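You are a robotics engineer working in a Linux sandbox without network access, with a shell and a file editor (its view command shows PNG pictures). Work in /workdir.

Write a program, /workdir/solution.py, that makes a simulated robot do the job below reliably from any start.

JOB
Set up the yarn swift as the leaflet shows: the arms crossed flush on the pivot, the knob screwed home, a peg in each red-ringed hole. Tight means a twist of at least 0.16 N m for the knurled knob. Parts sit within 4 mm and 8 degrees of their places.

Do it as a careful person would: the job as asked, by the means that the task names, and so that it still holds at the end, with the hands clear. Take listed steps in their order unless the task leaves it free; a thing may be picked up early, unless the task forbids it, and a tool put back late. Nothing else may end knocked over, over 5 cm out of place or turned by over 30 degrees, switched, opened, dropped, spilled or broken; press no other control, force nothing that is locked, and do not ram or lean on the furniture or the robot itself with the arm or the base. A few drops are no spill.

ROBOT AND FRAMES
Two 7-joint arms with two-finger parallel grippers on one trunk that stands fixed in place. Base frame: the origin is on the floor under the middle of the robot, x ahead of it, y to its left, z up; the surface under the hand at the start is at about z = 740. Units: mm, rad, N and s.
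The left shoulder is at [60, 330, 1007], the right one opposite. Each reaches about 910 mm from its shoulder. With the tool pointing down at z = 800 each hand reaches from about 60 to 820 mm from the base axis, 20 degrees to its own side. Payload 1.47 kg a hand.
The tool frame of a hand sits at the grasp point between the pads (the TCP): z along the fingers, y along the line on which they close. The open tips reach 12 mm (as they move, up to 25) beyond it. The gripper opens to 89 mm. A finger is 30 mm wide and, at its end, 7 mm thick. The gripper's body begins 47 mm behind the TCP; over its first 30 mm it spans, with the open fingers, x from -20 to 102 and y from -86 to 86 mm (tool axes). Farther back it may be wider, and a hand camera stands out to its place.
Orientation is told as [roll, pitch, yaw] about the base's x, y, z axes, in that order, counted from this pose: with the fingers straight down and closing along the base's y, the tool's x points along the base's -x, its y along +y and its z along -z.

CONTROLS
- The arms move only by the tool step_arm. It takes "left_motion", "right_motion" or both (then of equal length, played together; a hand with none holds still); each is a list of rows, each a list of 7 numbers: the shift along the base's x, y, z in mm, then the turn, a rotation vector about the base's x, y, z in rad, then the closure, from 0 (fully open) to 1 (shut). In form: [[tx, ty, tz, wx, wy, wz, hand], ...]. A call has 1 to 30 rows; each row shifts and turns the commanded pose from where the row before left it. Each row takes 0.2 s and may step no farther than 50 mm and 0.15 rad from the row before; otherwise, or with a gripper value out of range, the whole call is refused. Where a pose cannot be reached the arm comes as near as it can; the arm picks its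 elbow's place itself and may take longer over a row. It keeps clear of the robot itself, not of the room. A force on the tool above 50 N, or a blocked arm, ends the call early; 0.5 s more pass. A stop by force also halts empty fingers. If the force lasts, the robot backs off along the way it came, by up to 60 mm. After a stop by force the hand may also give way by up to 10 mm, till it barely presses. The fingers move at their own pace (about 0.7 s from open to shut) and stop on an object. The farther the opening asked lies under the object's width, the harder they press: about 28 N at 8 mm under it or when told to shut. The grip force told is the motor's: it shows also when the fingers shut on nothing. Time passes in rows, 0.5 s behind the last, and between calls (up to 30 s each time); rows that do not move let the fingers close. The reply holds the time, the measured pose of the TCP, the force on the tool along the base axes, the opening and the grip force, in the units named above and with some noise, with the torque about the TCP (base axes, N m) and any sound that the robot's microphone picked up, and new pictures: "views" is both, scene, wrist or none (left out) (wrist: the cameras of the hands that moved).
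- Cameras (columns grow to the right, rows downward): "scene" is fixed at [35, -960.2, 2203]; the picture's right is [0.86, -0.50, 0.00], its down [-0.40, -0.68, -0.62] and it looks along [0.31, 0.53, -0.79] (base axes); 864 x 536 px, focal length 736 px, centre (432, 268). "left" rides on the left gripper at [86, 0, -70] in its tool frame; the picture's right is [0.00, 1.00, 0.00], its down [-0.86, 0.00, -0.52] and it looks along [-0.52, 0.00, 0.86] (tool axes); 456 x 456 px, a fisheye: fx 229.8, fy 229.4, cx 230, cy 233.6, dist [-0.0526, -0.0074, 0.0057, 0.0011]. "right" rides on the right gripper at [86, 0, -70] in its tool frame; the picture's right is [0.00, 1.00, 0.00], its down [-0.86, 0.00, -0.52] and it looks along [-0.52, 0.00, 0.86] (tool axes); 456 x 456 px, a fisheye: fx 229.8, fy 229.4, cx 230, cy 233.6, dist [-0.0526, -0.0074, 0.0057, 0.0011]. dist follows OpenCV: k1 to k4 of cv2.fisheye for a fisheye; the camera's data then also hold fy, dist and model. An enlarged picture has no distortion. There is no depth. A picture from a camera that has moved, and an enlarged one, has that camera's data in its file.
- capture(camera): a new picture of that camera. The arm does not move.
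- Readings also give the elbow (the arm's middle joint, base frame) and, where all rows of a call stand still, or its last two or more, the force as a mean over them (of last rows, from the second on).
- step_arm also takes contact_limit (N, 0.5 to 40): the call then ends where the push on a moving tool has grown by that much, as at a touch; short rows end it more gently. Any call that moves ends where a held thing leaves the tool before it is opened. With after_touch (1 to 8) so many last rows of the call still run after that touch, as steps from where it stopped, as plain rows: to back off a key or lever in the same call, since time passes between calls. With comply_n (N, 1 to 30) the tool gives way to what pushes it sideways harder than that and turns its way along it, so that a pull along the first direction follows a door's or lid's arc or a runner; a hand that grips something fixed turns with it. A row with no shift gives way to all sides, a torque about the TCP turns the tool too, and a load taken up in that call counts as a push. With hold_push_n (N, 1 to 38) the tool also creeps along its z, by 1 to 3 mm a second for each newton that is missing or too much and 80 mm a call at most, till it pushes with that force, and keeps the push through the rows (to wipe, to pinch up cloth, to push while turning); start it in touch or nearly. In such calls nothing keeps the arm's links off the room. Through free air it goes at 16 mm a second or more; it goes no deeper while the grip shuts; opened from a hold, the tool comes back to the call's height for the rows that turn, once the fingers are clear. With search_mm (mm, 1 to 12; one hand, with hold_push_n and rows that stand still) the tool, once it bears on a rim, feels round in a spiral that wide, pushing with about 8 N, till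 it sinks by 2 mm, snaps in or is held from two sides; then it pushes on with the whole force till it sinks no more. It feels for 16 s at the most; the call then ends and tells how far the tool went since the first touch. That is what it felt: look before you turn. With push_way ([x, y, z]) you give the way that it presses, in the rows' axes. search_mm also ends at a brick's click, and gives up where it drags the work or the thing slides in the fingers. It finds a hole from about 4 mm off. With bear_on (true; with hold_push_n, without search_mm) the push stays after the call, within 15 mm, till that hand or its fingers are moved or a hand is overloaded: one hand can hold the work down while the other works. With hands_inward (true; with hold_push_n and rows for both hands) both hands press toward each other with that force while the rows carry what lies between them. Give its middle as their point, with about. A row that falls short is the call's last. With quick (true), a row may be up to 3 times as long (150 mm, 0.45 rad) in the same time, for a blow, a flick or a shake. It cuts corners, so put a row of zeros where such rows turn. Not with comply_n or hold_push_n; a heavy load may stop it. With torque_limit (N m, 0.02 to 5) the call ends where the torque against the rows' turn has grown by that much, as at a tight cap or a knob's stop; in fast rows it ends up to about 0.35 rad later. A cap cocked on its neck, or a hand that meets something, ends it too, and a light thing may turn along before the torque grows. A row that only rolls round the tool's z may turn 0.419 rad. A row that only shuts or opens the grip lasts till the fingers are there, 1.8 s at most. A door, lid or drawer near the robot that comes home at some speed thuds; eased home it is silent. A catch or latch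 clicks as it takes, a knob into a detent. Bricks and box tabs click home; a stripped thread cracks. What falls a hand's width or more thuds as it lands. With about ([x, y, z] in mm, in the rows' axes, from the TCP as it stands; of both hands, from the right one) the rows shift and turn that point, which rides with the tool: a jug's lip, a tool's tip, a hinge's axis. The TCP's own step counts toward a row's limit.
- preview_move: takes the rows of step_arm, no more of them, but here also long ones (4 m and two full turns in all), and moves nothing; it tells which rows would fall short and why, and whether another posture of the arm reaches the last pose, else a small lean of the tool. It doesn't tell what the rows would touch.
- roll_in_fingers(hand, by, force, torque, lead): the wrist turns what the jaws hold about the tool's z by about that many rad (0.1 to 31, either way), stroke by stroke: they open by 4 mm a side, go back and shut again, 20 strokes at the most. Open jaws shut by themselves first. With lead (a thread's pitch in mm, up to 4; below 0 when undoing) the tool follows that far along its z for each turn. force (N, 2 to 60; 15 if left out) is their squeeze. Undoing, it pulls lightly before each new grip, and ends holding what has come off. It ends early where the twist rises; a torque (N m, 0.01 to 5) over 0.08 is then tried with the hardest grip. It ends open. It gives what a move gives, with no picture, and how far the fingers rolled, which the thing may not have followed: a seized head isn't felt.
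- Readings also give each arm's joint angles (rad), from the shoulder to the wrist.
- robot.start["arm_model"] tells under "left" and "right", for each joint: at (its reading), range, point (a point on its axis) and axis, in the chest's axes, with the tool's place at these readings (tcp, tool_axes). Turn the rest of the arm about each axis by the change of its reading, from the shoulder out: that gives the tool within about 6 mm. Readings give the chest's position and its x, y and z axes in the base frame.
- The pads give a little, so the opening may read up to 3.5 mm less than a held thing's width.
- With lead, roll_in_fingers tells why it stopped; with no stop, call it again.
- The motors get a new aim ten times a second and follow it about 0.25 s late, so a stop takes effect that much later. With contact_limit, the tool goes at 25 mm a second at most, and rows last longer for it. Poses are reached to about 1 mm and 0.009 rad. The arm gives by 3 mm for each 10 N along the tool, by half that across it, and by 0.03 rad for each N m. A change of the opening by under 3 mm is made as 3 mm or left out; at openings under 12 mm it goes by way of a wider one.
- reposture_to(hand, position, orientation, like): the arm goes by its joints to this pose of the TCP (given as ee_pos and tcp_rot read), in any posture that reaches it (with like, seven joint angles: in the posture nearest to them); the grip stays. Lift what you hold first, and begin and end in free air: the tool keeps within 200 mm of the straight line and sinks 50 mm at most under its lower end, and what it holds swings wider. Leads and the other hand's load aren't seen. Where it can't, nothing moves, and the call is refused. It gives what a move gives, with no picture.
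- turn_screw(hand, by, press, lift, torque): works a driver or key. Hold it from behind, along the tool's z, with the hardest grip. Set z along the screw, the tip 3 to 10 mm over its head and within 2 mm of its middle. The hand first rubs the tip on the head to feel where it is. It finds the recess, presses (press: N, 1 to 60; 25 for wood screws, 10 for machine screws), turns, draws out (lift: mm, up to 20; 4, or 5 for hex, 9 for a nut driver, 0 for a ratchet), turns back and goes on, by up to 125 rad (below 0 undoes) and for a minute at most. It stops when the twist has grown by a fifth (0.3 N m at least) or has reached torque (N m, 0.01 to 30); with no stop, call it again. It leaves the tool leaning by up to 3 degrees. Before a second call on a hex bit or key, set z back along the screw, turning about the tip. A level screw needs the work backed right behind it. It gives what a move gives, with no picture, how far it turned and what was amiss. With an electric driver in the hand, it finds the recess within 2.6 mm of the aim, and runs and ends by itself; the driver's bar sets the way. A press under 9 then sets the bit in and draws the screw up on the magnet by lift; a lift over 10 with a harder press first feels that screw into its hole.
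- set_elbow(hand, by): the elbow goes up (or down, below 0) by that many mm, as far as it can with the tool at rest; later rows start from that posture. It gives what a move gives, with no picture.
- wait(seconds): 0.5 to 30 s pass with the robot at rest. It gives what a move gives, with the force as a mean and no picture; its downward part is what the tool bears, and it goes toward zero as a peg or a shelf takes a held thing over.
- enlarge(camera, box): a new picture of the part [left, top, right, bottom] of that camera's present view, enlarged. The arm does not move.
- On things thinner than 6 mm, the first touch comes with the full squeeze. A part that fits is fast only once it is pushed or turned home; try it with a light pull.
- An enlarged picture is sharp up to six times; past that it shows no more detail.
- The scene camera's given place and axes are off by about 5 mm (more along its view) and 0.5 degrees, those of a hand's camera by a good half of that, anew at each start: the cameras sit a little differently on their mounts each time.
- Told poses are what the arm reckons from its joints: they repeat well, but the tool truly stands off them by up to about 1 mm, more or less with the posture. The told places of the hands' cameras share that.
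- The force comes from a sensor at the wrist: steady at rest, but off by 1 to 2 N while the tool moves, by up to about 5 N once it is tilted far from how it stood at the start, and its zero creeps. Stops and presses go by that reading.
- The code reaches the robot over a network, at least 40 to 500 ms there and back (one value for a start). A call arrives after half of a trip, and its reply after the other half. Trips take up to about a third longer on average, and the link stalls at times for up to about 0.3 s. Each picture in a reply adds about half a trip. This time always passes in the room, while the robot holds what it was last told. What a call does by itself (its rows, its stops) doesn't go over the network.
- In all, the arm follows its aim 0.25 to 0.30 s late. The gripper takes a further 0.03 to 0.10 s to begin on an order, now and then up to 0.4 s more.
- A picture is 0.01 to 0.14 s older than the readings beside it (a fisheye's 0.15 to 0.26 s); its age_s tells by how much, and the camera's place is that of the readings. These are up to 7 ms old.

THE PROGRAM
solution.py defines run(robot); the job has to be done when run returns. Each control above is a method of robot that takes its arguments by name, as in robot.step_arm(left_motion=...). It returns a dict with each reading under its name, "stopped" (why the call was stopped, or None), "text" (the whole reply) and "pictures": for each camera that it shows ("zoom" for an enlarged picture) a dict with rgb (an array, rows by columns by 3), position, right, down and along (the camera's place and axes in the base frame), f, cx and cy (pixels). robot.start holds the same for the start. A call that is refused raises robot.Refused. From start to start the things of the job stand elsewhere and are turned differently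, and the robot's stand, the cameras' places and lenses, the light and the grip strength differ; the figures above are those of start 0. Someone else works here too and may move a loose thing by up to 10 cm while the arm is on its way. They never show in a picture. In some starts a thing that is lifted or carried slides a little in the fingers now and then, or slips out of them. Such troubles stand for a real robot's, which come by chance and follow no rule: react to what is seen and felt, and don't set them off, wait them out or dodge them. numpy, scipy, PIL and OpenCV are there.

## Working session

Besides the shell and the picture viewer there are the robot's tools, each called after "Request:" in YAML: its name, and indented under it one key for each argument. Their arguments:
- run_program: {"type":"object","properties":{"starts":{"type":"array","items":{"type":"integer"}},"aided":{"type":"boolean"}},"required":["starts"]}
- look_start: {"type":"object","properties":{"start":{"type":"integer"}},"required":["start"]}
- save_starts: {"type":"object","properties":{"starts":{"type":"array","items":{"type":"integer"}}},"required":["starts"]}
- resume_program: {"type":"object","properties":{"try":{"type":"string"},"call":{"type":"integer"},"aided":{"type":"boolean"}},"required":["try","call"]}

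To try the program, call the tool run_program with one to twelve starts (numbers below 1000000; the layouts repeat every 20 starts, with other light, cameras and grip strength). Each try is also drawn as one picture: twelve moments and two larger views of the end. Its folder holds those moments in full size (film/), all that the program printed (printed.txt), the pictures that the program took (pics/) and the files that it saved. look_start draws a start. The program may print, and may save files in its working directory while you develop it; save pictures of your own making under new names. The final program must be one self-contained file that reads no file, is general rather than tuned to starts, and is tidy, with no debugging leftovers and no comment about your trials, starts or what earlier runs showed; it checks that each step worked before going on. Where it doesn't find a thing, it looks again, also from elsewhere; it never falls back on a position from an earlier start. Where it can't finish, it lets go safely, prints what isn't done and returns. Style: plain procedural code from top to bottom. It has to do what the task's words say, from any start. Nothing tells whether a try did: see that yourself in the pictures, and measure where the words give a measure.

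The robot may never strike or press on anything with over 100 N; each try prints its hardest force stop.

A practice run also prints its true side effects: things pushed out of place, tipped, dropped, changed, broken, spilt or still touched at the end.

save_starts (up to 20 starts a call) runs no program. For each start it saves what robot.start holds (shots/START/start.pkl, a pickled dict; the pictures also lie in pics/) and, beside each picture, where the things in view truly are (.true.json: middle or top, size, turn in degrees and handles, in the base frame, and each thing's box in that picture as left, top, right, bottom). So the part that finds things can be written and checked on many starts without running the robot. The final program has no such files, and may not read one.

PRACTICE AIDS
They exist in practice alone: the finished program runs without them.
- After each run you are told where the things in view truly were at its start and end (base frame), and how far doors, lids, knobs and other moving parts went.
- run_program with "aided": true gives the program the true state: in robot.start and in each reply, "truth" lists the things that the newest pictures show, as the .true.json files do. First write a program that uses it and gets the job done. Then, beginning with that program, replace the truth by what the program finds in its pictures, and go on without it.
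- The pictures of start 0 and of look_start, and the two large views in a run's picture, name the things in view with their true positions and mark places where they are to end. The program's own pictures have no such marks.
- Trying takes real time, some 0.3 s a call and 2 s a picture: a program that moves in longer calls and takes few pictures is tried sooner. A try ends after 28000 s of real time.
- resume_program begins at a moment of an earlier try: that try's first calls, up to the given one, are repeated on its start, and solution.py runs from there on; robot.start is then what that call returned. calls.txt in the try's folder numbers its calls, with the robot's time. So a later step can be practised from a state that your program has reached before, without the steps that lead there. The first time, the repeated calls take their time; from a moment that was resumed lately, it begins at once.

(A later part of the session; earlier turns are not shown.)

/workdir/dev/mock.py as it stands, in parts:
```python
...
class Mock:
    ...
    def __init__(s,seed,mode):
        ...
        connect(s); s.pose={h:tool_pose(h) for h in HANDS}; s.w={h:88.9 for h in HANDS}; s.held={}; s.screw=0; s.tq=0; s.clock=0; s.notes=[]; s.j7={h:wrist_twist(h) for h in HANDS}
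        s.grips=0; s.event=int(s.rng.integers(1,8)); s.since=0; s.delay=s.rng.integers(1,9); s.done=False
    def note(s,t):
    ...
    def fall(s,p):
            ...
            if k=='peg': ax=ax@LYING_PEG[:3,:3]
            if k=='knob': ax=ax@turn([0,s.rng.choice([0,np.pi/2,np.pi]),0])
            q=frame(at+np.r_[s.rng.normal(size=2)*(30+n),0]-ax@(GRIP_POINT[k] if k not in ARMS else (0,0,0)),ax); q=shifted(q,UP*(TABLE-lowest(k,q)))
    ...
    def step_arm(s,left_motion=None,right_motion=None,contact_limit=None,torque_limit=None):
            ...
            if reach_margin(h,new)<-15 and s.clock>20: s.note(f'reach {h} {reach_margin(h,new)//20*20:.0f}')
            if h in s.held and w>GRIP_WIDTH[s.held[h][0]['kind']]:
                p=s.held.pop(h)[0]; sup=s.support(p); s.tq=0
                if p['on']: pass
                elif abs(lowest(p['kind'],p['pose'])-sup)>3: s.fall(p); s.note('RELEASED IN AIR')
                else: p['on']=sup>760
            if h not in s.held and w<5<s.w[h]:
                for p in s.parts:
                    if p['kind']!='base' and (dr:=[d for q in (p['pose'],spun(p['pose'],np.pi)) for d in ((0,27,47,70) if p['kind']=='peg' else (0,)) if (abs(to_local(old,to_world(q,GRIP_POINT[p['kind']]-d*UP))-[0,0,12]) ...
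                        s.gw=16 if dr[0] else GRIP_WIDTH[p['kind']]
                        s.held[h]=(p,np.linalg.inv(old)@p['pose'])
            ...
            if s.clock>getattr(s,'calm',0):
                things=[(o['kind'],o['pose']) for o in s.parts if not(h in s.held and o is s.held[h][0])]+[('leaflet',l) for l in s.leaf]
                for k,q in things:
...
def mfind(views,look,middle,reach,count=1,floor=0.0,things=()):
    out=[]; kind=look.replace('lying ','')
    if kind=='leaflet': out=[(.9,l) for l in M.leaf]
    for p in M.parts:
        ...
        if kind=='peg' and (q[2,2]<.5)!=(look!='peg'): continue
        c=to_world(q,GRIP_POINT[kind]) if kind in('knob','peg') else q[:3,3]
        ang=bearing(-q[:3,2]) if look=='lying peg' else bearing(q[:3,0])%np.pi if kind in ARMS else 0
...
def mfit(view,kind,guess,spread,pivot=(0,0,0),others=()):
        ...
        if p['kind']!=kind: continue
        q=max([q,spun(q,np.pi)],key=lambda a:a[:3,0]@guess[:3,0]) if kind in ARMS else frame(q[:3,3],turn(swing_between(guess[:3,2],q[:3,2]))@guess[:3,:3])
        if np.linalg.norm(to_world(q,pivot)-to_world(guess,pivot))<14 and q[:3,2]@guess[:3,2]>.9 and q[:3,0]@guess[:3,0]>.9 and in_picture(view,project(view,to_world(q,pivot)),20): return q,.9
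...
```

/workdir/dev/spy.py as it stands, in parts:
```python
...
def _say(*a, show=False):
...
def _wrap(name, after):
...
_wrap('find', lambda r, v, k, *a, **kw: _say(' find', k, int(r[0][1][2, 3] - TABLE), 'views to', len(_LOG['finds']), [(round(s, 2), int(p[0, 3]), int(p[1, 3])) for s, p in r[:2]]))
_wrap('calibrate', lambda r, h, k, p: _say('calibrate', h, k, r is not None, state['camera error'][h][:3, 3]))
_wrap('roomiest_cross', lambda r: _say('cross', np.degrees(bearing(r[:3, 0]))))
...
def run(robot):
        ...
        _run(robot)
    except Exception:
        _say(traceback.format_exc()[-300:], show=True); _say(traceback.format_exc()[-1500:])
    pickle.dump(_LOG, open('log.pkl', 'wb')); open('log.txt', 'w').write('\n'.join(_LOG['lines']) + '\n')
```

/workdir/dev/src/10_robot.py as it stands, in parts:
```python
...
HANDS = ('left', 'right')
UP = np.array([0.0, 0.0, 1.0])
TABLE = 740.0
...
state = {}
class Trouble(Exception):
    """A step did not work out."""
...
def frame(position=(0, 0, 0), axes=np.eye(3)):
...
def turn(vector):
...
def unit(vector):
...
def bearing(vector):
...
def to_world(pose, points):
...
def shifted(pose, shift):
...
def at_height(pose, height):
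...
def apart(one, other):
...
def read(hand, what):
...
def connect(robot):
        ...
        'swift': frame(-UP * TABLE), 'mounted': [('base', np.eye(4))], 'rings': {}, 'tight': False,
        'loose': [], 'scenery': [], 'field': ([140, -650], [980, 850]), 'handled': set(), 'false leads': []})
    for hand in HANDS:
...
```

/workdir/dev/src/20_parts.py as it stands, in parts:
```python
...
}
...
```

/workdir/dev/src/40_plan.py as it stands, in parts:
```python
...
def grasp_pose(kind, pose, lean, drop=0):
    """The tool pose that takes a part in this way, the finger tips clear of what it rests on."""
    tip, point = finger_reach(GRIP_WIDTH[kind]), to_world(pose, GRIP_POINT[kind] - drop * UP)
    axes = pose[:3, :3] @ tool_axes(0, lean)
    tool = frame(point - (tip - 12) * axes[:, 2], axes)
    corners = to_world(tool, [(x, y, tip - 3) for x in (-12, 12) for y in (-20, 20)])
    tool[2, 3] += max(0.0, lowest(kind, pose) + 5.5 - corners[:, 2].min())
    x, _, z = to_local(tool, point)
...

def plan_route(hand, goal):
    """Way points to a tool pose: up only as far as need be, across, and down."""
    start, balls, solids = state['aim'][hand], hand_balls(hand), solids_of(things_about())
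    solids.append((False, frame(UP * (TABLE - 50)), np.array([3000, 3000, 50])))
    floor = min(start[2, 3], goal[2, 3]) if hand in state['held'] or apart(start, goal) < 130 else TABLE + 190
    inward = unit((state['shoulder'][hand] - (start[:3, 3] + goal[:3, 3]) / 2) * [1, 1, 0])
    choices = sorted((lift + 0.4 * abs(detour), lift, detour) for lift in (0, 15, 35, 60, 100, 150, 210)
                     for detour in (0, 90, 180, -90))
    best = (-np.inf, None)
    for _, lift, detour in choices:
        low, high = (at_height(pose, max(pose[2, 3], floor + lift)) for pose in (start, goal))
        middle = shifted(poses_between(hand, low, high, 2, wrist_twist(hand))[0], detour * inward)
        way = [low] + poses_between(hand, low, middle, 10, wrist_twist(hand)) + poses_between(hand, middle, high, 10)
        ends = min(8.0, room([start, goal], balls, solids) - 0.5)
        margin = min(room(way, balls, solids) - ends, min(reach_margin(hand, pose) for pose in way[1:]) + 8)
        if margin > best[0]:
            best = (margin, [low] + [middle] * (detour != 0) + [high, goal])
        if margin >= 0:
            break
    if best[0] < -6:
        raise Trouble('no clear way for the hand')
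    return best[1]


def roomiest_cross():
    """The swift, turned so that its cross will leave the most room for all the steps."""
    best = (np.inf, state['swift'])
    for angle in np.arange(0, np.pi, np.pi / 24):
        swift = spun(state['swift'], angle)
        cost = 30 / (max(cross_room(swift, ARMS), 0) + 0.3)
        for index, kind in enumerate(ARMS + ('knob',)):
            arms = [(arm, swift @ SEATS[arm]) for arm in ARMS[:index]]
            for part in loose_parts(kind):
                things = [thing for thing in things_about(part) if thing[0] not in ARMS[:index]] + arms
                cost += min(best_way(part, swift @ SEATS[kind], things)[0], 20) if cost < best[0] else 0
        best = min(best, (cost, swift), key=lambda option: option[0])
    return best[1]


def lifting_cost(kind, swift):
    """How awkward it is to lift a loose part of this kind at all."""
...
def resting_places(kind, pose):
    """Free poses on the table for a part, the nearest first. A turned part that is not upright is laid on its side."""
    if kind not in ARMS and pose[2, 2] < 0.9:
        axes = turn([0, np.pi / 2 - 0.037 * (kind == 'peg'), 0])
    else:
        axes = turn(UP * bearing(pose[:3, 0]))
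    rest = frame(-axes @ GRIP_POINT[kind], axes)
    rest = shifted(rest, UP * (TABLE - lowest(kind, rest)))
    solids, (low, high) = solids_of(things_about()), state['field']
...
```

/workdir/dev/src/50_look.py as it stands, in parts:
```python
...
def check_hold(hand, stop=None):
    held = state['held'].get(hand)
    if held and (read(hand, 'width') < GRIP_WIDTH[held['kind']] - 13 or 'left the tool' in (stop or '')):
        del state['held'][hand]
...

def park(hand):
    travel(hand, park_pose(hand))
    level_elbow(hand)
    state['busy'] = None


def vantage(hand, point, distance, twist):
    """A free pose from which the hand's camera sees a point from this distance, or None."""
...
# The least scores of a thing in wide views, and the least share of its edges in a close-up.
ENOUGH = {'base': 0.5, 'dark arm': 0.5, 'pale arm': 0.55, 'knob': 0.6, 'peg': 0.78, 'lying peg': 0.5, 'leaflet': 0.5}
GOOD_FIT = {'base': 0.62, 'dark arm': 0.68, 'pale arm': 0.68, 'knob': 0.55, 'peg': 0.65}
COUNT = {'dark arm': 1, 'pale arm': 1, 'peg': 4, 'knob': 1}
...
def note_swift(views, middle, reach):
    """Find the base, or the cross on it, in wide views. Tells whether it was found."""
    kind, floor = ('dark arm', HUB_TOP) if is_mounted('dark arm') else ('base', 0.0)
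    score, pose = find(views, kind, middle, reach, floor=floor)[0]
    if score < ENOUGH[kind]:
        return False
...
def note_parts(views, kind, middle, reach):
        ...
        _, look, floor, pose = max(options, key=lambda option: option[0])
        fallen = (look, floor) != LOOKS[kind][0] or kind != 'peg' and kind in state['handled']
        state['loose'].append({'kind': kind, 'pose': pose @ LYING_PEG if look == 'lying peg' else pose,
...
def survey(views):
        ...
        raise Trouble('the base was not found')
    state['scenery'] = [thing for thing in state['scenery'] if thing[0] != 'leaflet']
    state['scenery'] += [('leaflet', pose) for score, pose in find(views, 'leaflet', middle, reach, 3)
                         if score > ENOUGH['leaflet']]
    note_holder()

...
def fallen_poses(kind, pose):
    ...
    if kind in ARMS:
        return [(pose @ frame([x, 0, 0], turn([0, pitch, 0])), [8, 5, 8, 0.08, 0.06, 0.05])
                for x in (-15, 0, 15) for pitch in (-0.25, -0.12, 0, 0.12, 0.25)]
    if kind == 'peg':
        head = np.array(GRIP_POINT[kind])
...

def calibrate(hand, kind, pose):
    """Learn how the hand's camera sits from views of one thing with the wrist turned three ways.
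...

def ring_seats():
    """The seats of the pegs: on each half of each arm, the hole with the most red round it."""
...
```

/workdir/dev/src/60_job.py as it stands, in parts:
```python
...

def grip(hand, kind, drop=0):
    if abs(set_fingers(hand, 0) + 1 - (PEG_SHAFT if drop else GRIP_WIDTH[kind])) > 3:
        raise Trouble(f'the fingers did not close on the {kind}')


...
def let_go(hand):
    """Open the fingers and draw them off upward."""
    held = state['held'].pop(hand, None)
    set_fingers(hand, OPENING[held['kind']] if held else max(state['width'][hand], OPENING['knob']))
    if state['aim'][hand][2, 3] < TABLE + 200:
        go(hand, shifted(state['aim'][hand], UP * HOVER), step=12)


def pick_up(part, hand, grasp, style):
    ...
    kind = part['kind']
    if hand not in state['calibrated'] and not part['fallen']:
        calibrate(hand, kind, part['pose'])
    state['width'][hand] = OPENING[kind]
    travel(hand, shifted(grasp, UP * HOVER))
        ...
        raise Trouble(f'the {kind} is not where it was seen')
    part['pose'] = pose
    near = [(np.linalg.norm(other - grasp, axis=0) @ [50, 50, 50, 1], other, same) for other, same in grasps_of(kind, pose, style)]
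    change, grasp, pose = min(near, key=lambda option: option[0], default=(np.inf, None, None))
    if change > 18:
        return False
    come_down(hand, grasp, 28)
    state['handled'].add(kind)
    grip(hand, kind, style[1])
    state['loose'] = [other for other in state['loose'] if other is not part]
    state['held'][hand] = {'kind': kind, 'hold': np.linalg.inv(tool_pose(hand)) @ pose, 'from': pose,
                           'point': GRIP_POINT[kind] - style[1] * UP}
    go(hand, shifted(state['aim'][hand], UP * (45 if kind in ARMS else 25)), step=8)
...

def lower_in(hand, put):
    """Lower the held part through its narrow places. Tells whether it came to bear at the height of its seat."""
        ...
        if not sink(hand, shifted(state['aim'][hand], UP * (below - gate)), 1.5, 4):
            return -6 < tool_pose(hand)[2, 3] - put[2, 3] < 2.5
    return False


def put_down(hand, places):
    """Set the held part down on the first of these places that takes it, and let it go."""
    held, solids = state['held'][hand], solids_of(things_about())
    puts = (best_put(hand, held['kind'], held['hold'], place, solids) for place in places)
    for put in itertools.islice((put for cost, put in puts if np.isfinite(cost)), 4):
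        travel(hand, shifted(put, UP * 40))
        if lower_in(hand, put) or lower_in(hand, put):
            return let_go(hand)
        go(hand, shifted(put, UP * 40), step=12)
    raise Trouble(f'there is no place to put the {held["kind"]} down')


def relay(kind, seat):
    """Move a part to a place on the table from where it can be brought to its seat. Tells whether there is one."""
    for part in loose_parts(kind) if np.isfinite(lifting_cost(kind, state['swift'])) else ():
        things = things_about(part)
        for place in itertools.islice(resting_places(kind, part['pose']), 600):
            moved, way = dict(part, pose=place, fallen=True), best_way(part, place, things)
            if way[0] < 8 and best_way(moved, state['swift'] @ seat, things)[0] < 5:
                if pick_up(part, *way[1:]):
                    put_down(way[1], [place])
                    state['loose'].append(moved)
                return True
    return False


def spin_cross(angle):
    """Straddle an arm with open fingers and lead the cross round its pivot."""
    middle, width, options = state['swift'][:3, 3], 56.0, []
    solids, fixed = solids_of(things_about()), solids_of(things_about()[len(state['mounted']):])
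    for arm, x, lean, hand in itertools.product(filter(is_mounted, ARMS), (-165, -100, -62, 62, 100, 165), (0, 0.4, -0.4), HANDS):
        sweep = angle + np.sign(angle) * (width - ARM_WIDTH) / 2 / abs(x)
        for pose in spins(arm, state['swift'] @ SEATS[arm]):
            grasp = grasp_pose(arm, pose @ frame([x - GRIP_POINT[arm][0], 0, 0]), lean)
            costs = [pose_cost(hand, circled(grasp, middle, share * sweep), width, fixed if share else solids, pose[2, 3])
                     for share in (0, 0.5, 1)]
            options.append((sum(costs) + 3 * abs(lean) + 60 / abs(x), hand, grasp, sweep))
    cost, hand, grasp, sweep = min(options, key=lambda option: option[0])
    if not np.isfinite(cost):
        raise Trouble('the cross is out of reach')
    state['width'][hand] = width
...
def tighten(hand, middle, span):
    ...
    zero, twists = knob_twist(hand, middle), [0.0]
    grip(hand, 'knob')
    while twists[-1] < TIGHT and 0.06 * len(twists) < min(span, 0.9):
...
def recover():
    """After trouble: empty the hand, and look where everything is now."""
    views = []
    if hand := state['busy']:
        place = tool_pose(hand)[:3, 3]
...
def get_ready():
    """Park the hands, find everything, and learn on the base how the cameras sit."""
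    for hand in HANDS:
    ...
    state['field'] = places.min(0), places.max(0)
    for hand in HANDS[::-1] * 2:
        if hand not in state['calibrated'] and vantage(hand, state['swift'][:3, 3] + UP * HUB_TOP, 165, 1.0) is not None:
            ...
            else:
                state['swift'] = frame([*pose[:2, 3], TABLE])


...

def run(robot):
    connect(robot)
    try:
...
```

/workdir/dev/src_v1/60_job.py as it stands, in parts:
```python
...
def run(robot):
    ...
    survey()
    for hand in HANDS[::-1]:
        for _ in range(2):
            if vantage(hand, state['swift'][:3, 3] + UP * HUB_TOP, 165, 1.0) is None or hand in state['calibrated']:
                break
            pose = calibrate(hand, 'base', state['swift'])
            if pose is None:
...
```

```bash
cd /workdir/dev && python - <<'E'
def sub(s,a,b,n=1):
    assert s.count(a)>=1,a
    return s.replace(a,b)
s=open('src/40_plan.py').read()
s=sub(s,'''    tip, point = finger_reach(GRIP_WIDTH[kind]), to_world(pose, GRIP_POINT[kind] - drop * UP)
    axes = pose[:3, :3] @ tool_axes(0, lean)
''','''    tip, point = finger_reach(GRIP_WIDTH[kind]), to_world(pose, GRIP_POINT[kind] - drop * UP)
    roll = roll_of(pose) if kind in ARMS else 0
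    axes = pose[:3, :3] @ turn([-roll * np.pi / 2, 0, 0]) @ tool_axes(0, lean)
    point[2] += 15 * (roll % 2)
''')
a=s.index("def plan_route"); b=s.index("def roomiest_cross")
s=s[:a]+'''def plan_route(hand, goal):
    """Way points to a tool pose: up only as far as need be, across, and down."""
    start, balls, solids = state['aim'][hand], hand_balls(hand), solids_of(things_about())
    solids.append((False, frame(UP * (TABLE - 50)), np.array([3000, 3000, 50])))
    floor = min(start[2, 3], goal[2, 3]) if hand in state['held'] or apart(start, goal) < 130 else TABLE + 190
    inward = unit((state['shoulder'][hand] - (start[:3, 3] + goal[:3, 3]) / 2) * [1, 1, 0])
    choices = itertools.product((0, 15, 35, 60, 100, 150, 210, -30, -60), (0, 90, 180, -90), (0, 50))
    ends, best = min(8.0, room([start, goal], balls, solids) - 0.5), (-np.inf, None)
    for lift, detour, tuck in sorted(choices, key=lambda choice: abs(choice[0]) + 0.4 * abs(choice[1]) + 2 * choice[2]):
        low, high = (shifted(at_height(pose, max(pose[2, 3], floor + lift)), tuck * inward) for pose in (start, goal))
        middle = shifted(poses_between(hand, low, high, 2, wrist_twist(hand))[0], detour * inward)
        way = [low] + poses_between(hand, low, middle, 10, wrist_twist(hand)) + poses_between(hand, middle, high, 10)
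        if tuck:
            way += poses_between(hand, start, low, 4) + poses_between(hand, goal, high, 4)
        margin = min(room(way, balls, solids) - ends, min(reach_margin(hand, pose) for pose in way[1:]) + 8)
        if margin > best[0]:
            best = (margin, [low] + [middle] * (detour != 0) + [high, goal])
        if margin >= 0:
            break
    if best[0] < -6:
        raise Trouble('no clear way for the hand')
    return best[1]


def backed(pose):
    """A tool pose drawn back along the fingers."""
    return pose @ frame(-UP * 80)


def meeting(giver, taker, hold):
    """Where one hand can pass an upside-down arm to the other, both level and facing each other.
    Gives the two tool poses; `hold` is how the taker is to have the arm."""
    solids, (low, high), options = solids_of(things_about()), state['field'], []
    side = turn([np.pi / 2 if taker == 'right' else -np.pi / 2, 0, 0])
    for x, y, angle in itertools.product(np.arange(380, 640, 40), np.arange(-240, 300, 40), np.linspace(-0.6, 0.6, 5)):
        arm = frame([x, y, TABLE + 215], turn(UP * angle) @ side)
        poses = {giver: arm @ np.linalg.inv(state['held'][giver]['hold']), taker: arm @ np.linalg.inv(hold)}
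        margin = min(reach_margin(hand, pose) for hand in HANDS for pose in (poses[hand], backed(poses[hand])))
        if margin > 20:
            gap = min(room([arm], part_balls(ARMS[0]), solids), room(poses.values(), gripper_balls(60), solids))
            stray = np.linalg.norm(arm[:2, 3] - np.clip(arm[:2, 3], low + 40, high))
            options += [(stray + 3 * abs(angle) - min(margin, 90) - min(gap, 40), poses[giver], poses[taker])] * bool(gap > 15)
    if not options:
        raise Trouble('the hands have no room to meet')
    return min(options, key=lambda option: option[0])[1:]


'''+s[b:]
s=sub(s,'''    """Free poses on the table for a part, the nearest first. A turned part that is not upright is laid on its side."""
    if kind not in ARMS and pose[2, 2] < 0.9:
        axes = turn([0, np.pi / 2 - 0.037 * (kind == 'peg'), 0])
    else:
        axes = turn(UP * bearing(pose[:3, 0]))
''','''    """Free poses on the table for a part, the nearest first. A turned part that is not upright is laid on its side."""
    axes = turn(UP * bearing(pose[:3, 0]))
    if kind in ARMS:
        axes = axes @ turn([roll_of(pose) * np.pi / 2, 0, 0])
    elif pose[2, 2] < 0.9:
        axes = turn([0, np.pi / 2 - 0.037 * (kind == 'peg'), 0])
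''')
s+='''

def handy_places(part, seat):
    """Free poses on the table from which a part can be brought to its seat; an arm lies right side up in them."""
    kind, things = part['kind'], things_about(part)
    pose = rolled(part['pose'], -roll_of(part['pose'])) if kind in ARMS else part['pose']
    for place in itertools.islice(resting_places(kind, pose), 600):
        if best_way(dict(part, pose=place), state['swift'] @ seat, things)[0] < 5:
            yield place
'''
open('src/40_plan.py','w').write(s)

s=open('src/50_look.py').read()
s=sub(s,"read(hand, 'width') < GRIP_WIDTH[held['kind']] - 13","read(hand, 'width') < held['width'] - 9")
s=sub(s,'''def park(hand):
    travel(hand, park_pose(hand))
    level_elbow(hand)
    state['busy'] = None
''','''def park(hand):
    state['aim'][hand] = tool_pose(hand)
    go(hand, *plan_route(hand, park_pose(hand)), step=40)
    level_elbow(hand)
    if state['busy'] == hand:
        state['busy'] = None
''')
s=sub(s,"ENOUGH = {'base': 0.5, 'dark arm': 0.5, 'pale arm': 0.55, 'knob': 0.6, 'peg': 0.78, 'lying peg': 0.5, 'leaflet': 0.5}",
"ENOUGH = {'base': 0.5, 'cross': 0.5, 'dark arm': 0.5, 'pale arm': 0.55, 'knob': 0.6, 'peg': 0.78,\n          'lying peg': 0.5, 'leaflet': 0.5}")
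s=sub(s,'''    kind, floor = ('dark arm', HUB_TOP) if is_mounted('dark arm') else ('base', 0.0)
    score, pose = find(views, kind, middle, reach, floor=floor)[0]
''','''    kind = 'cross' if is_mounted('dark arm') else 'base'
    score, pose = find(views, kind, middle, reach)[0]
''')
s=sub(s,'''    state['scenery'] = [thing for thing in state['scenery'] if thing[0] != 'leaflet']
    state['scenery'] += [('leaflet', pose) for score, pose in find(views, 'leaflet', middle, reach, 3)
                         if score > ENOUGH['leaflet']]
''','''    for score, pose in find(views, 'leaflet', middle, reach, 3):
        if score > ENOUGH['leaflet'] and all(kind != 'leaflet' or apart(pose, known) > 30 for kind, known in state['scenery']):
            state['scenery'].append(('leaflet', pose))
''')
s=sub(s,'''        return [(pose @ frame([x, 0, 0], turn([0, pitch, 0])), [8, 5, 8, 0.08, 0.06, 0.05])
                for x in (-15, 0, 15) for pitch in (-0.25, -0.12, 0, 0.12, 0.25)]
''','''        return [(rolled(pose @ frame([x, 0, 0], turn([0, pitch, 0])), quarters), [8, 6, 6, 0.08, 0.06, 0.06])
                for x in (-15, 0, 15) for pitch in (-0.2, 0, 0.2) for quarters in range(4)]
''')
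open('src/50_look.py','w').write(s)

s=open('src/60_job.py').read()
s=sub(s,'''def grip(hand, kind, drop=0):
    if abs(set_fingers(hand, 0) + 1 - (PEG_SHAFT if drop else GRIP_WIDTH[kind])) > 3:
        raise Trouble(f'the fingers did not close on the {kind}')
''','''def grip(hand, kind, width):
    if abs(set_fingers(hand, 0) + 1 - width) > 3:
        raise Trouble(f'the fingers did not close on the {kind}')
''')
s=s.replace("grip(hand, 'knob')","grip(hand, 'knob', GRIP_WIDTH['knob'])")
s=sub(s,'''    """Open the fingers and draw them off upward."""
    held = state['held'].pop(hand, None)
    set_fingers(hand, OPENING[held['kind']] if held else max(state['width'][hand], OPENING['knob']))
    if state['aim'][hand][2, 3] < TABLE + 200:
        go(hand, shifted(state['aim'][hand], UP * HOVER), step=12)
''','''    """Open the fingers and draw them off, upward along their faces."""
    held = state['held'].pop(hand, None)
    set_fingers(hand, held['width'] + 17 if held else max(state['width'][hand], OPENING['knob']))
    aim = state['aim'][hand]
    if aim[2, 3] < TABLE + 200:
        go(hand, shifted(aim, HOVER * unit(UP - aim[2, 1] * aim[:3, 1])), step=12)
''')
s=sub(s,'''    come_down(hand, grasp, 28)
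    state['handled'].add(kind)
    grip(hand, kind, style[1])
''','''    come_down(hand, grasp, 28)
    state['handled'].add(kind)
    width = PEG_SHAFT if style[1] else ARM_HEIGHT if kind in ARMS and roll_of(pose) % 2 else GRIP_WIDTH[kind]
    grip(hand, kind, width)
''')
s=sub(s,"""'point': GRIP_POINT[kind] - style[1] * UP}""","""'point': GRIP_POINT[kind] - style[1] * UP, 'width': width}""")
s=sub(s,'''    part['pose'] = pose
    near =''','''    askew = pose[:3, 2] @ part['pose'][:3, 2] < 0.8
    part['pose'] = pose
    near =''')
s=sub(s,"    if change > 18:\n","    if askew or change > 18:\n")
s=sub(s,'''def lower_in(hand, put):''','''def lower_in(hand, put, slack=2.5):''')
s=sub(s,"put[2, 3] < 2.5\n    return False","put[2, 3] < slack\n    return False")
a=s.index("def put_down"); b=s.index("def spin_cross")
s=s[:a]+'''def put_down(hand, places):
    """Set the held part down on the first of these places that takes it, and let it go. Gives that place."""
    held, solids = state['held'][hand], solids_of(things_about())
    slack = 14 if held['kind'] in ARMS else 4
    puts = ((*best_put(hand, held['kind'], held['hold'], place, solids), place) for place in places)
    for _, put, place in itertools.islice((option for option in puts if np.isfinite(option[0])), 4):
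        travel(hand, shifted(put, UP * 40))
        if lower_in(hand, put, slack) or lower_in(hand, put, slack):
            let_go(hand)
            return place
        go(hand, shifted(put, UP * 40), step=12)
    raise Trouble(f'there is no place to put the {held["kind"]} down')


def hand_over(giver):
    """Pass an upside-down arm to the other hand, which then has it right side up. Gives that hand."""
    held, taker = state['held'][giver], HANDS[giver == 'left']
    hold = np.linalg.inv(grasp_pose(held['kind'], frame([84, 0, 0]), 0))
    give, take = meeting(giver, taker, hold)
    travel(giver, give)
    steer(giver, give, within=1.0)
    state['width'][taker], state['aim'][taker] = 60.0, tool_pose(taker)
    try:
        go(taker, *plan_route(taker, backed(take)))
        steer(taker, backed(take), within=1.0)
        set_fingers(giver, 0)
        check_hold(giver)
        if not sink(taker, take, 5, 4):
            raise Trouble('the fingers met something on their way to the arm')
        grip(taker, held['kind'], ARM_WIDTH)
        state['held'] = {taker: dict(held, hold=hold, **{'from': rolled(held['from'], 2)})}
        state['busy'] = taker
    finally:
        idle = HANDS[state['busy'] == 'left']
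        set_fingers(idle, 60.0)
        go(idle, backed(state['aim'][idle]), step=12)
        park(idle)
    return taker


def relay(kind, seat):
    """Move a part to a place on the table from where it can be brought to its seat, righting an arm on the way.
    Tells whether there is such a place."""
    for part in loose_parts(kind):
        things, roll = things_about(part), roll_of(part['pose']) if kind in ARMS else 0
        lifting = best_way(part, part['pose'], things)
        for place in handy_places(part, seat) if np.isfinite(lifting[0]) else ():
            target = rolled(place, 0.55) if roll % 2 else place
            cost, hand, grasp, style = lifting if roll == 2 else best_way(part, target, things)
            if cost > 8:
                continue
            if pick_up(part, hand, grasp, style):
                if roll == 2:
                    hand = hand_over(hand)
                place = put_down(hand, handy_places(part, seat) if roll == 2 else [target])
                note_parts(look_around(place[:3, 3], hand), kind, place[:2, 3], 130)
            return True
    return False


'''+s[b:]
open('src/60_job.py','w').write(s)

s=open('mock.py').read()
s=sub(s,"            if k=='knob': ax=","            if k in ARMS: ax=ax@turn([s.rng.integers(4)*np.pi/2,0,0])\n            if k=='knob': ax=")
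s=sub(s,"                else: p['on']=sup>760\n","                else:\n                    p['on']=sup>760\n                    if p['kind'] in ARMS and .3<abs(p['pose'][2,1])<.9: p['pose']=rolled(p['pose'],-np.arctan2(p['pose'][2,1],p['pose'][2,2])/(np.pi/2)); s.note('laid over')\n")
s=sub(s,"                if p['on']: pass\n","                if p['on']: pass\n                elif any(p is o for o,_ in s.held.values()): s.note('passed')\n")
s=sub(s,"if h in s.held and w>GRIP_WIDTH[s.held[h][0]['kind']]:","if h in s.held and w>s.gw:")
s=sub(s,"s.gw=16 if dr[0] else GRIP_WIDTH[p['kind']]","s.gw=16 if dr[0] else 18 if p['kind'] in ARMS and abs(old[:3,1]@p['pose'][:3,2])>.7 else GRIP_WIDTH[p['kind']]")
s=sub(s,"-[0,0,12])<[12,6,13]).all()]","-[0,0,12])<[12,6,13+6*(p['kind'] in ARMS)]).all()]")
s=sub(s,"for o in s.parts if not(h in s.held and o is s.held[h][0])]","for o in s.parts if not any(o is x for x,_ in s.held.values())]")
s=sub(s,"    if kind=='leaflet': out=","    if kind=='cross': return [(.9,at_height([p['pose'] for p in M.parts if p['kind']=='dark arm'][0],TABLE))]\n    if kind=='leaflet': out=")
s=sub(s,"s.event=int(s.rng.integers(1,8))","s.event=int(s.rng.integers(1,3 if '-a' in sys.argv else 8))")
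s=sub(s,"c=to_world(q,GRIP_POINT[kind]) if kind in('knob','peg') else q[:3,3]","c=to_world(q,GRIP_POINT[kind]) if kind in('knob','peg') else to_world(q,UP*9)")
s=sub(s,"key=lambda a:a[:3,0]@guess[:3,0]) if kind in ARMS","key=lambda a:a[:3,0]@guess[:3,0]) if kind in ARMS")
open('mock.py','w').write(s)
E
export OMP_NUM_THREADS=1; (python mock.py drop 0 10 -a -v) > /tmp/a.txt 2>&1 & (python mock.py drop 10 20 -a -v) > /tmp/b.txt 2>&1; wait; cat /tmp/a.txt /tmp/b.txt | sed 's/Trouble: the [a-z ]* slipped out of the fingers.//' | cut -c1-330
```

```text
0 OK 461s/4s ['fell pale arm [600. 179.] up -0', 'laid over'] 
1 FAIL 291s/9s ['fell dark arm [630. 158.] up 0']  Trouble: no hand can bring the dark arm to its place. Giving up: still in trouble after 6 attempts. Not done: 1 dark arm not in place, 1 pale arm not in place, 4 peg not in place, 1 knob not in place, the knob not tightened.
2 OK 495s/4s ['fell pale arm [478. 160.] up -1', 'passed'] 
3 OK 506s/6s ['fell pale arm [450. 355.] up -1', 'passed'] 
4 OK 463s/4s ['fell pale arm [536. 172.] up -0', 'laid over'] 
5 OK 436s/5s ['fell pale arm [567. 297.] up 1'] 
6 OK 472s/6s ['fell dark arm [603. 211.] up 0', 'laid over'] 
7 OK 455s/5s ['fell pale arm [515. 206.] up 1'] 
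8 OK 440s/4s ['fell pale arm [532. 208.] up 1'] 
9 OK 491s/5s ['fell dark arm [469.   5.] up 0', 'laid over'] 
10 OK 496s/5s ['fell pale arm [632. 214.] up 0', 'spin', 'laid over'] 
11 OK 452s/4s ['fell dark arm [484. 235.] up 1'] 
12 OK 403s/2s ['fell pale arm [369. 526.] up 1'] 
13 OK 452s/5s ['fell pale arm [552. 183.] up 1', 'spin'] 
14 OK 455s/6s ['fell dark arm [620. -45.] up -0', 'laid over'] 
15 OK 464s/5s ['fell pale arm [719. 232.] up -0', 'laid over'] 
16 OK 499s/4s ['fell pale arm [698. 104.] up -1', 'passed'] 
17 OK 459s/3s ['fell pale arm [505.  84.] up -0', 'laid over'] 
18 OK 516s/11s ['fell pale arm [717. 279.] up -1', 'passed'] 
19 OK 484s/5s ['fell pale arm [578. 191.] up -1', 'passed'] 
```

```bash
cd /workdir/dev && python - <<'E'
s=open('src/50_look.py').read()
s=open('src/60_job.py').read()
s=s.replace("state['swift'] = frame([*pose[:2, 3], TABLE])\n","state['swift'][:2, 3] = pose[:2, 3]\n")
open('src/60_job.py','w').write(s)
s=open('spy.py').read()
s=s.replace("""def run(robot):
""","""_DONE, _STOP, _BEFORE = [], None, None
class _Proxy:
    def __init__(s, r): s._r = r; s.start = r.start
    def __getattr__(s, n): return getattr(s._r, n)
class _Enough(Exception): pass
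_connect, _mount, _screw, _ready = connect, mount, screw_home, get_ready
def connect(robot):
    _connect(robot); state['mounted'] += [(k, SEATS[k]) for k in _DONE if k in SEATS]; state['handled'] |= set(COUNT) if _DONE else set()
def get_ready():
    _ready()
    if _BEFORE: _BEFORE()
def mount(kind, seat):
    if kind not in _DONE: _mount(kind, seat)
    if kind == _STOP: raise _Enough()
def screw_home():
    if 'tight' not in _DONE: _screw()
_wrap('hand_over', lambda r, g: _say('handed over', g, show=True))
_wrap('meeting', lambda r, *a: _say('meeting', r[0][:3, 3], r[1][:3, 3]))
_wrap('grip', lambda r, h, k, w: k != 'knob' and _say(' grip', h, read(h, 'width'), read(h, 'wrist_force'), read(h, 'joint angles')))
def run(robot):
    robot = _Proxy(robot)
    if 'arm_model' not in robot.start:
        robot.start = dict(robot.start, pictures={h: robot.capture(camera=h)['pictures'][h] for h in HANDS}, arm_model={h: {'point': [0, [60, y, 0]]} for h, y in zip(HANDS, (330, -330))})
        robot.start.setdefault('chest position', [0, 0, 1007]); robot.start.setdefault('chest axes', np.eye(3))
""")
s=s.replace("    except Exception:\n","    except _Enough:\n        pass\n    except Exception:\n")
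open('spy.py','w').write(s)
E
cat > build.sh <<'E'
#!/bin/bash
# build.sh [dev [extra python]]
cd /workdir/dev; cat src/*.py > ../solution.py; [ "$1" = dev ] && { cat spy.py; echo "$2"; } >> ../solution.py; python -m py_compile ../solution.py && wc -l ../solution.py
E
python - <<'E'
import pickle,glob
for i in (0,5,10,12,19):
    s=pickle.load(open(f'/workdir/shots/{i}/start.pkl','rb')); print(s['chest position'],s['arm_model']['left']['point'][1])
E
./build.sh dev "_STOP='dark arm'"; awk '$0 ~ / 11[3-9]\.| 12[0-2]\./' ../runs/019_start25/calls.txt | cut -c1-110 | head; head -3 ../runs/019_start25/calls.txt | cut -c1-200;  awk '$0 ~ / 21[4-9]\./' ../runs/019_start30/calls.txt | cut -c1-110 | head
```

```text
[-0.0, -0.0, 1007.0] [60.0, 330.0, 0.0]
[-0.1, -0.0, 1007.0] [60.0, 330.0, 0.0]
[-0.1, 0.1, 1007.0] [60.0, 330.0, 0.0]
[-0.1, 0.1, 1007.1] [60.0, 330.0, 0.0]
[-0.1, 0.1, 1007.0] [60.0, 330.0, 0.0]
1734 ../solution.py
47 113.3 s step_arm
48 116.2 s step_arm
49 118.3 s step_arm
50 120.5 s step_arm
51 122.0 s set_elbow
1 6.8 s step_arm
2 9.2 s step_arm
3 16.1 s step_arm
92 214.0 s step_arm
93 215.8 s step_arm
94 217.8 s step_arm
```

Request:
resume_program:
  try: "019_start25"
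  call: 48

```text
start 25: the program ran to its end; ended at 116 s after 0 calls; force stops 0; side effects: none; picture: runs/020_start25/film.png
truly, at the start (base frame, mm): swift base middle [638.0, 85.0, 781.0], turned 37.0 degrees; dark swift arm middle [530.0, 289.0, 749.0], turned -5.0 degrees; pale swift arm middle [589.0, 392.0, 749.0], turned 0.0 degrees; yarn peg middle [465.0, -207.0, 800.0], turned -83.0 degrees; yarn peg middle [517.0, -201.0, 800.0], turned -83.0 degrees; yarn peg middle [568.0, -194.0, 800.0], turned -83.0 degrees; yarn peg middle [620.0, -188.0, 800.0], turned -83.0 degrees; knurled knob middle [376.0, -98.0, 751.0], turned -51.0 degrees; peg holder middle [543.0, -198.0, 750.0], turned -83.0 degrees; knob nut middle [408.0, 488.0, 752.0], turned -90.0 degrees
truly, at the end (base frame, mm): swift base middle [638.0, 85.0, 781.0], turned 37.0 degrees; dark swift arm middle [543.0, 205.0, 749.0], turned 34.0 degrees; pale swift arm middle [589.0, 392.0, 749.0], turned 0.0 degrees; yarn peg middle [465.0, -207.0, 800.0], turned -83.0 degrees; yarn peg middle [517.0, -201.0, 800.0], turned -83.0 degrees; yarn peg middle [568.0, -194.0, 800.0], turned -83.0 degrees; yarn peg middle [620.0, -188.0, 800.0], turned -83.0 degrees; knurled knob middle [376.0, -98.0, 751.0], turned -51.0 degrees; leaflet middle [883.0, 80.0, 873.0], turned -90.0 degrees; peg holder middle [543.0, -198.0, 750.0], turned -83.0 degrees; knob nut middle [408.0, 488.0, 752.0], turned -90.0 degrees; basket hoop middle [568.0, 530.0, 747.0], turned 0.0 degrees
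116s nnect
    _connect(robot); state['mounted'] += [(k, SEATS[k]) for k in _DONE if k in SEATS]; state['handled'] |= set(COUNT) if _DONE else set()
    ~~~~~~~~^^^^^^^
  File "solution.py", line 280, in connect
    picture = start['pictures'][hand]
              ~~~~~~~~~~~~~~~~~^^^^^^
KeyError: 'left'
```

```bash
cd /workdir/dev && sed -i "s/    if 'arm_model' not in robot.start:/    if 'left' not in robot.start['pictures'] or 'right' not in robot.start['pictures']:/" spy.py && ./build.sh dev "_STOP='dark arm'"
```

```text
1734 ../solution.py
```

Request:
resume_program:
  try: "019_start25"
  call: 48

```text
start 25: the program ran to its end; ended at 282 s after 73 calls; force stops 0; side effects: none; picture: runs/021_start25/film.png
truly, at the start (base frame, mm): swift base middle [638.0, 85.0, 781.0], turned 37.0 degrees; dark swift arm middle [530.0, 289.0, 749.0], turned -5.0 degrees; pale swift arm middle [589.0, 392.0, 749.0], turned 0.0 degrees; yarn peg middle [465.0, -207.0, 800.0], turned -83.0 degrees; yarn peg middle [517.0, -201.0, 800.0], turned -83.0 degrees; yarn peg middle [568.0, -194.0, 800.0], turned -83.0 degrees; yarn peg middle [620.0, -188.0, 800.0], turned -83.0 degrees; knurled knob middle [376.0, -98.0, 751.0], turned -51.0 degrees; peg holder middle [543.0, -198.0, 750.0], turned -83.0 degrees; knob nut middle [408.0, 488.0, 752.0], turned -90.0 degrees
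truly, at the end (base frame, mm): swift base middle [638.0, 85.0, 781.0], turned 37.0 degrees; dark swift arm middle [638.0, 85.0, 799.0], turned 45.0 degrees; pale swift arm middle [589.0, 392.0, 749.0], turned 0.0 degrees; yarn peg middle [465.0, -207.0, 800.0], turned -83.0 degrees; yarn peg middle [517.0, -201.0, 800.0], turned -83.0 degrees; yarn peg middle [568.0, -194.0, 800.0], turned -83.0 degrees; yarn peg middle [620.0, -188.0, 800.0], turned -83.0 degrees; knurled knob middle [376.0, -98.0, 751.0], turned -51.0 degrees; leaflet middle [883.0, 80.0, 873.0], turned -90.0 degrees; peg holder middle [543.0, -198.0, 750.0], turned -83.0 degrees
```

```bash
cd /workdir/dev; grep -vE 'steer| find' ../runs/021_start25/log.txt | cut -c1-150 | awk '!/ fit / || NR%6==0 || /held/' | head -50; python - <<'E'
import pickle
G=pickle.load(open('/workdir/runs/021_start25/log.pkl','rb')); print(len(G['fits']))
E
```

```text
158s survey 10 [635.0, 91.0] [('dark arm', False, 566, 169, 740), ('pale arm', False, 587, 391, 740), ('peg', False, 518, -200, 747), ('peg', False, 5
180s calibrate right base False [0.0, 0.0, 0.0]
203s  fit 3 base  0.8 d [-1.53, -8.58, -8.17] [-0.1, -0.04, 0.0] at [636.5, 82.34, 731.83]
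211s calibrate left base True [0.09, 0.61, -9.19]
234s  fit 8 base  0.86 d [-1.18, -2.82, -0.28] [-0.15, 0.06, -0.0] at [639.88, 82.83, 742.52]
234s calibrate right base True [-1.54, 0.85, 3.67]
234s cross 45.0
255s  grip left 32.0 [-0.6, 0.9, 3.0] [-1.28, -1.29, 1.89, 2.19, 1.1, 0.62, 0.68]
258s pick True dark arm left lean (0.6, 0) w 32.0 F 28.2 twist 1.36
260s  fit 11 dark arm held 0.67 d [0.27, 0.63, 0.04] [0.03, 0.06, -0.25] at [591.91, 131.85, 835.89]
260s  fit 12 dark arm held 0.67 d [0.0, 0.03, -0.0] [0.02, -0.0, -0.02] at [591.9, 131.86, 835.89]
260s  fit 13 dark arm held 0.67 d [0.3, 0.63, -0.12] [0.12, -0.06, -0.24] at [591.93, 131.9, 835.82]
260s  fit 14 dark arm held 0.68 d [0.3, 0.62, -0.94] [0.15, 7.94, -0.24] at [592.09, 132.07, 835.49]
260s  fit 15 dark arm held 0.67 d [0.15, 0.62, 0.44] [0.09, -8.23, -0.24] at [591.83, 131.78, 836.04]
260s  fit 16 dark arm held 0.67 d [-0.12, 0.03, 0.68] [0.0, 0.52, -0.03] at [591.94, 131.93, 835.78]
260s  fit 17 dark arm held 0.63 d [-2.52, 0.92, -7.3] [-1.28, 23.62, -0.27] at [593.16, 132.93, 831.99]
260s  fit 18 dark arm held 0.68 d [0.13, 0.62, -1.23] [0.14, 16.33, -0.25] at [592.15, 132.12, 835.39]
260s  fit 19 dark arm held 0.63 d [-1.61, 0.09, 3.28] [-1.99, -15.48, -0.34] at [591.64, 130.56, 838.27]
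260s  fit 20 dark arm held 0.22 d [-2.52, -0.38, 1.16] [0.82, -3.52, 0.08] at [585.53, 124.43, 821.17]
260s  fit 21 dark arm held 0.67 d [-0.15, 0.04, 0.92] [0.0, 0.72, -0.03] at [591.94, 131.94, 835.78]
262s  fit 22 dark arm held 0.67 d [0.3, 0.62, -0.08] [0.02, -0.01, -0.24] at [592.38, 131.73, 836.38]
262s  fit 23 dark arm held 0.67 d [0.01, 0.03, -0.03] [0.01, -0.02, -0.02] at [592.38, 131.74, 836.37]
262s  fit 24 dark arm held 0.67 d [0.35, 0.62, -0.35] [0.09, -0.23, -0.24] at [592.44, 131.8, 836.26]
262s  fit 25 dark arm held 0.67 d [0.31, 0.62, -1.19] [0.08, 7.74, -0.24] at [592.6, 131.96, 835.94]
262s  fit 26 dark arm held 0.67 d [0.21, 0.62, 0.28] [0.11, -8.34, -0.23] at [592.31, 131.67, 836.51]
262s  fit 27 dark arm held 0.67 d [0.01, 0.03, -0.08] [0.03, -0.06, -0.02] at [592.44, 131.83, 836.22]
262s  fit 28 dark arm held 0.56 d [-1.35, 1.05, -5.77] [0.9, 18.31, -1.42] at [594.05, 133.18, 838.42]
262s  fit 29 dark arm held 0.67 d [0.09, 0.62, -1.6] [0.14, 16.05, -0.25] at [592.67, 132.06, 835.78]
262s  fit 30 dark arm held 0.63 d [-1.71, 0.04, 3.51] [-1.88, -15.36, -0.28] at [592.04, 130.35, 838.96]
262s  fit 31 dark arm held 0.22 d [-2.15, -0.59, 0.47] [0.23, -3.95, 0.15] at [586.28, 124.43, 821.1]
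262s  fit 32 dark arm held 0.67 d [-0.16, 0.03, 0.94] [-0.02, 0.74, -0.03] at [592.46, 131.86, 836.17]
265s  fit 33 dark arm held 0.68 d [0.27, 0.57, 0.07] [0.08, 0.1, -0.2] at [591.45, 132.53, 835.7]
265s  fit 34 dark arm held 0.68 d [0.06, 0.09, -0.38] [-0.01, -0.28, -0.06] at [591.5, 132.63, 835.52]
277s  stop left stopped in row 27 (left hand): the force on the tool changed by as muc [603.4, 50.3, 819.5]
277s  lower True at [0.05, 0.11, -1.1] F [0.5, 0.6, 0.9]
281s sits dark arm True
38
```

```bash
cd /workdir/dev; cat > t.py <<'E'
from all import *
import pickle,re,collections
def V(v): v=dict(v); v['rgb']=v['rgb'].astype(np.float32); return v
S=collections.defaultdict(list); state['rings']={}
for run in sorted(glob.glob('/workdir/runs/019_*')):
    if run[-2:] in('25','30'): continue
    G=pickle.load(open(run+'/log.pkl','rb')); B={}
    for i,f in enumerate(G['fits']):
        h=f['view']['held']; k=f['kind']; ctx='held' if h and h['kind']==k else 'past '+h['kind'] if h else 'table' if f['guess'][2,3]<760 and k!='base' else 'free'
        key=(f['view']['rgb'][::50,::50].tobytes(),k,ctx)
        if f['share']>B.get(key,(-1,))[0]: B[key]=(f['share'],i)
    for (_,k,ctx),(s,i) in B.items():
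        if not(run[-2:]=='39' and i>42): S[k,ctx].append((round(s,2),run[-2:]+':'+str(i)))
        f=G['fits'][i]
        if k=='knob' and ctx=='table':
            v=V(f['view']); r=[fit(v,k,g,sp,UP*15)[1] for g,sp in fallen_poses(k,f['pose'])]; print(run[-2:],'knob',np.round([s,r[0],r[1],max(r[2:])],2),end='; ')
print()
for k,v in sorted(S.items()): v.sort(); print(k,len(v),'med',v[len(v)//2][0],v[:4])
E
python t.py
```

```text
24 knob [0.74 0.74 0.4  0.34]; 26 knob [0.78 0.78 0.4  0.35]; 27 knob [0.76 0.76 0.39 0.34]; 28 knob [0.66 0.66 0.39 0.33]; 31 knob [0.75 0.75 0.4  0.34]; 32 knob [0.74 0.75 0.41 0.41]; 34 knob [0.8  0.8  0.4  0.33]; 34 knob [0.68 0.68 0.42 0.29]; 37 knob [0.71 0.72 0.34 0.39]; 38 knob [0.74 0.74 0.38 0.43]; 39 knob [0.7  0.58 0.27 0.25]; 
('base', 'free') 57 med 0.86 [(0.82, '28:2'), (0.83, '24:4'), (0.83, '26:2'), (0.83, '27:2')]
('base', 'past dark arm') 11 med 0.88 [(0.81, '38:8'), (0.84, '28:8'), (0.84, '31:8'), (0.85, '27:8')]
('base', 'past knob') 10 med 0.82 [(0.74, '26:24'), (0.74, '39:18'), (0.75, '37:21'), (0.76, '38:34')]
('dark arm', 'free') 10 med 0.89 [(0.85, '28:9'), (0.88, '27:9'), (0.88, '32:8'), (0.89, '26:9')]
('dark arm', 'held') 11 med 0.94 [(0.91, '32:4'), (0.92, '28:7'), (0.92, '34:7'), (0.93, '32:6')]
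('dark arm', 'past pale arm') 16 med 0.85 [(0.83, '26:16'), (0.83, '32:13'), (0.84, '28:12'), (0.84, '31:12')]
('dark arm', 'past peg') 20 med 0.9 [(0.85, '26:38'), (0.85, '38:68'), (0.87, '28:40'), (0.88, '32:27')]
('dark arm', 'table') 10 med 0.94 [(0.93, '38:6'), (0.94, '26:6'), (0.94, '27:6'), (0.94, '28:6')]
('knob', 'free') 30 med 0.71 [(0.63, '28:22'), (0.63, '34:21'), (0.66, '31:22'), (0.66, '32:23')]
('knob', 'held') 10 med 0.79 [(0.72, '26:23'), (0.72, '34:19'), (0.75, '39:17'), (0.78, '24:17')]
('knob', 'table') 11 med 0.74 [(0.66, '28:15'), (0.68, '34:16'), (0.7, '39:15'), (0.71, '37:19')]
('pale arm', 'free') 10 med 0.9 [(0.87, '28:13'), (0.88, '26:19'), (0.88, '34:13'), (0.88, '38:29')]
('pale arm', 'held') 16 med 0.89 [(0.82, '32:10'), (0.83, '32:12'), (0.84, '28:11'), (0.87, '26:11')]
('pale arm', 'past peg') 20 med 0.94 [(0.93, '24:40'), (0.93, '31:27'), (0.93, '38:48'), (0.93, '39:37')]
('pale arm', 'table') 11 med 0.91 [(0.87, '38:10'), (0.87, '38:24'), (0.89, '26:10'), (0.9, '39:10')]
('peg', 'free') 44 med 0.87 [(0.77, '34:38'), (0.77, '38:64'), (0.79, '27:37'), (0.79, '28:32')]
('peg', 'held') 40 med 0.86 [(0.8, '34:28'), (0.82, '26:33'), (0.82, '38:67'), (0.83, '31:30')]
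('peg', 'table') 42 med 0.85 [(0.78, '38:61'), (0.79, '39:27'), (0.81, '26:44'), (0.81, '38:41')]
```

```bash
cd /workdir/dev && python - <<'E'
def sub(s,a,b,n=1):
    assert s.count(a)>=1,a
    return s.replace(a,b)
s=open('src/50_look.py').read()
s=sub(s,"'dark arm': 0.68, 'pale arm': 0.68","'dark arm': 0.74, 'pale arm': 0.74")
s=sub(s,"kind != 'peg' and kind in state['handled']","kind != 'peg' and state['disturbed']")
a=s.index("def calibrate"); b=s.index("def ring_seats")
s=s[:a]+'''def calibrate_on(hand, kind, pose):
    """Learn how the hand's camera sits from views of one thing with the wrist turned three ways, and correct
    the thing's pose. Nothing is learnt if the thing is out of reach, is not seen well or does not stay still."""
    spot = UP * (HUB_TOP if kind == 'base' else PROFILES[kind][-1][1] if kind in PROFILES else ARM_HEIGHT)
    point, found, views, places = to_world(pose, spot), pose, [], []
    stands = [[stand for twist in twists if (stand := vantage(hand, point, 165, twist)) is not None]
              for twists in ((1.4, 1.0, 0.6), (0.0,), (-1.4, -1.0, -0.6))]
    if not all(stands):
        return
    for stand, *_ in stands:
        travel(hand, stand)
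        found, view = inspect(hand, kind, found, [5, 5, 4, 0.004, 0.004, 0.03 * (kind in ARMS)])
        if found is None:
            return
        views.append(view)
        places.append(to_world(found, spot))
    error, miss = camera_error(views, places, point[2])
    if miss < 0.9:
        state['camera error'][hand] = error
        state['calibrated'].add(hand)
        pose[:2, 3] = (view['told'] @ error @ np.linalg.inv(view['pose']) @ found)[:2, 3]


def calibrate(hand):
    """Unless it is known, learn how the hand's camera sits: on the base, or else on a loose part."""
    parts = [(part['kind'], part['pose']) for part in state['loose'] if not part['fallen']]
    for kind, pose in [('base', state['swift'])] + parts:
        if hand not in state['calibrated']:
            calibrate_on(hand, kind, pose)


'''+s[b:]
open('src/50_look.py','w').write(s)
s=open('src/60_job.py').read()
s=sub(s,"""    if hand not in state['calibrated'] and not part['fallen']:
        calibrate(hand, kind, part['pose'])
""","    calibrate(hand)\n")
s=sub(s,"    state['handled'].add(kind)\n","")
s=sub(s,"""                note_parts(look_around(place""","""                state['disturbed'] = True
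                note_parts(look_around(place""")
s=sub(s,"""    views = []
    if hand := state['busy']:""","""    views, state['disturbed'] = [], state['disturbed'] or bool(state['loose'])
    if hand := state['busy']:""")
a=s.index("    for hand in HANDS[::-1] * 2:"); b=s.index("def mount(")
s=s[:a]+"    for hand in HANDS[::-1]:\n        calibrate(hand)\n\n\n"+s[b:]
s=s.replace("and learn on the base how the cameras sit","and learn how the cameras sit")
open('src/60_job.py','w').write(s)
s=open('src/10_robot.py').read()
s=sub(s,"'handled': set()","'disturbed': False")
open('src/10_robot.py','w').write(s)
s=open('spy.py').read()
s=sub(s,"_wrap('calibrate', lambda r, h, k, p: _say('calibrate', h, k, r is not None,","_wrap('calibrate_on', lambda r, h, k, p: _say('calibrate', h, k, h in state['calibrated'],")
s=sub(s,"state['handled'] |= set(COUNT) if _DONE else set()","state['disturbed'] = robot.start['clock'] > 1")
open('spy.py','w').write(s)
E
sed -i "s/    views, state\['disturbed'\] = \[\], state\['disturbed'\] or bool(state\['loose'\])/    views, state['disturbed'] = [], True/" src/60_job.py
export OMP_NUM_THREADS=1; python mock.py drop 18 20 -a -v | cut -c1-150;  ./build.sh dev "_STOP='dark arm'"
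```

```text
18 OK 516s/11s ['fell pale arm [717. 279.] up -1', 'passed'] Trouble: the pale arm slipped out of the fingers.
19 OK 506s/6s ['fell pale arm [578. 191.] up -1', 'passed'] Trouble: the pale arm slipped out of the fingers.
1735 ../solution.py
```

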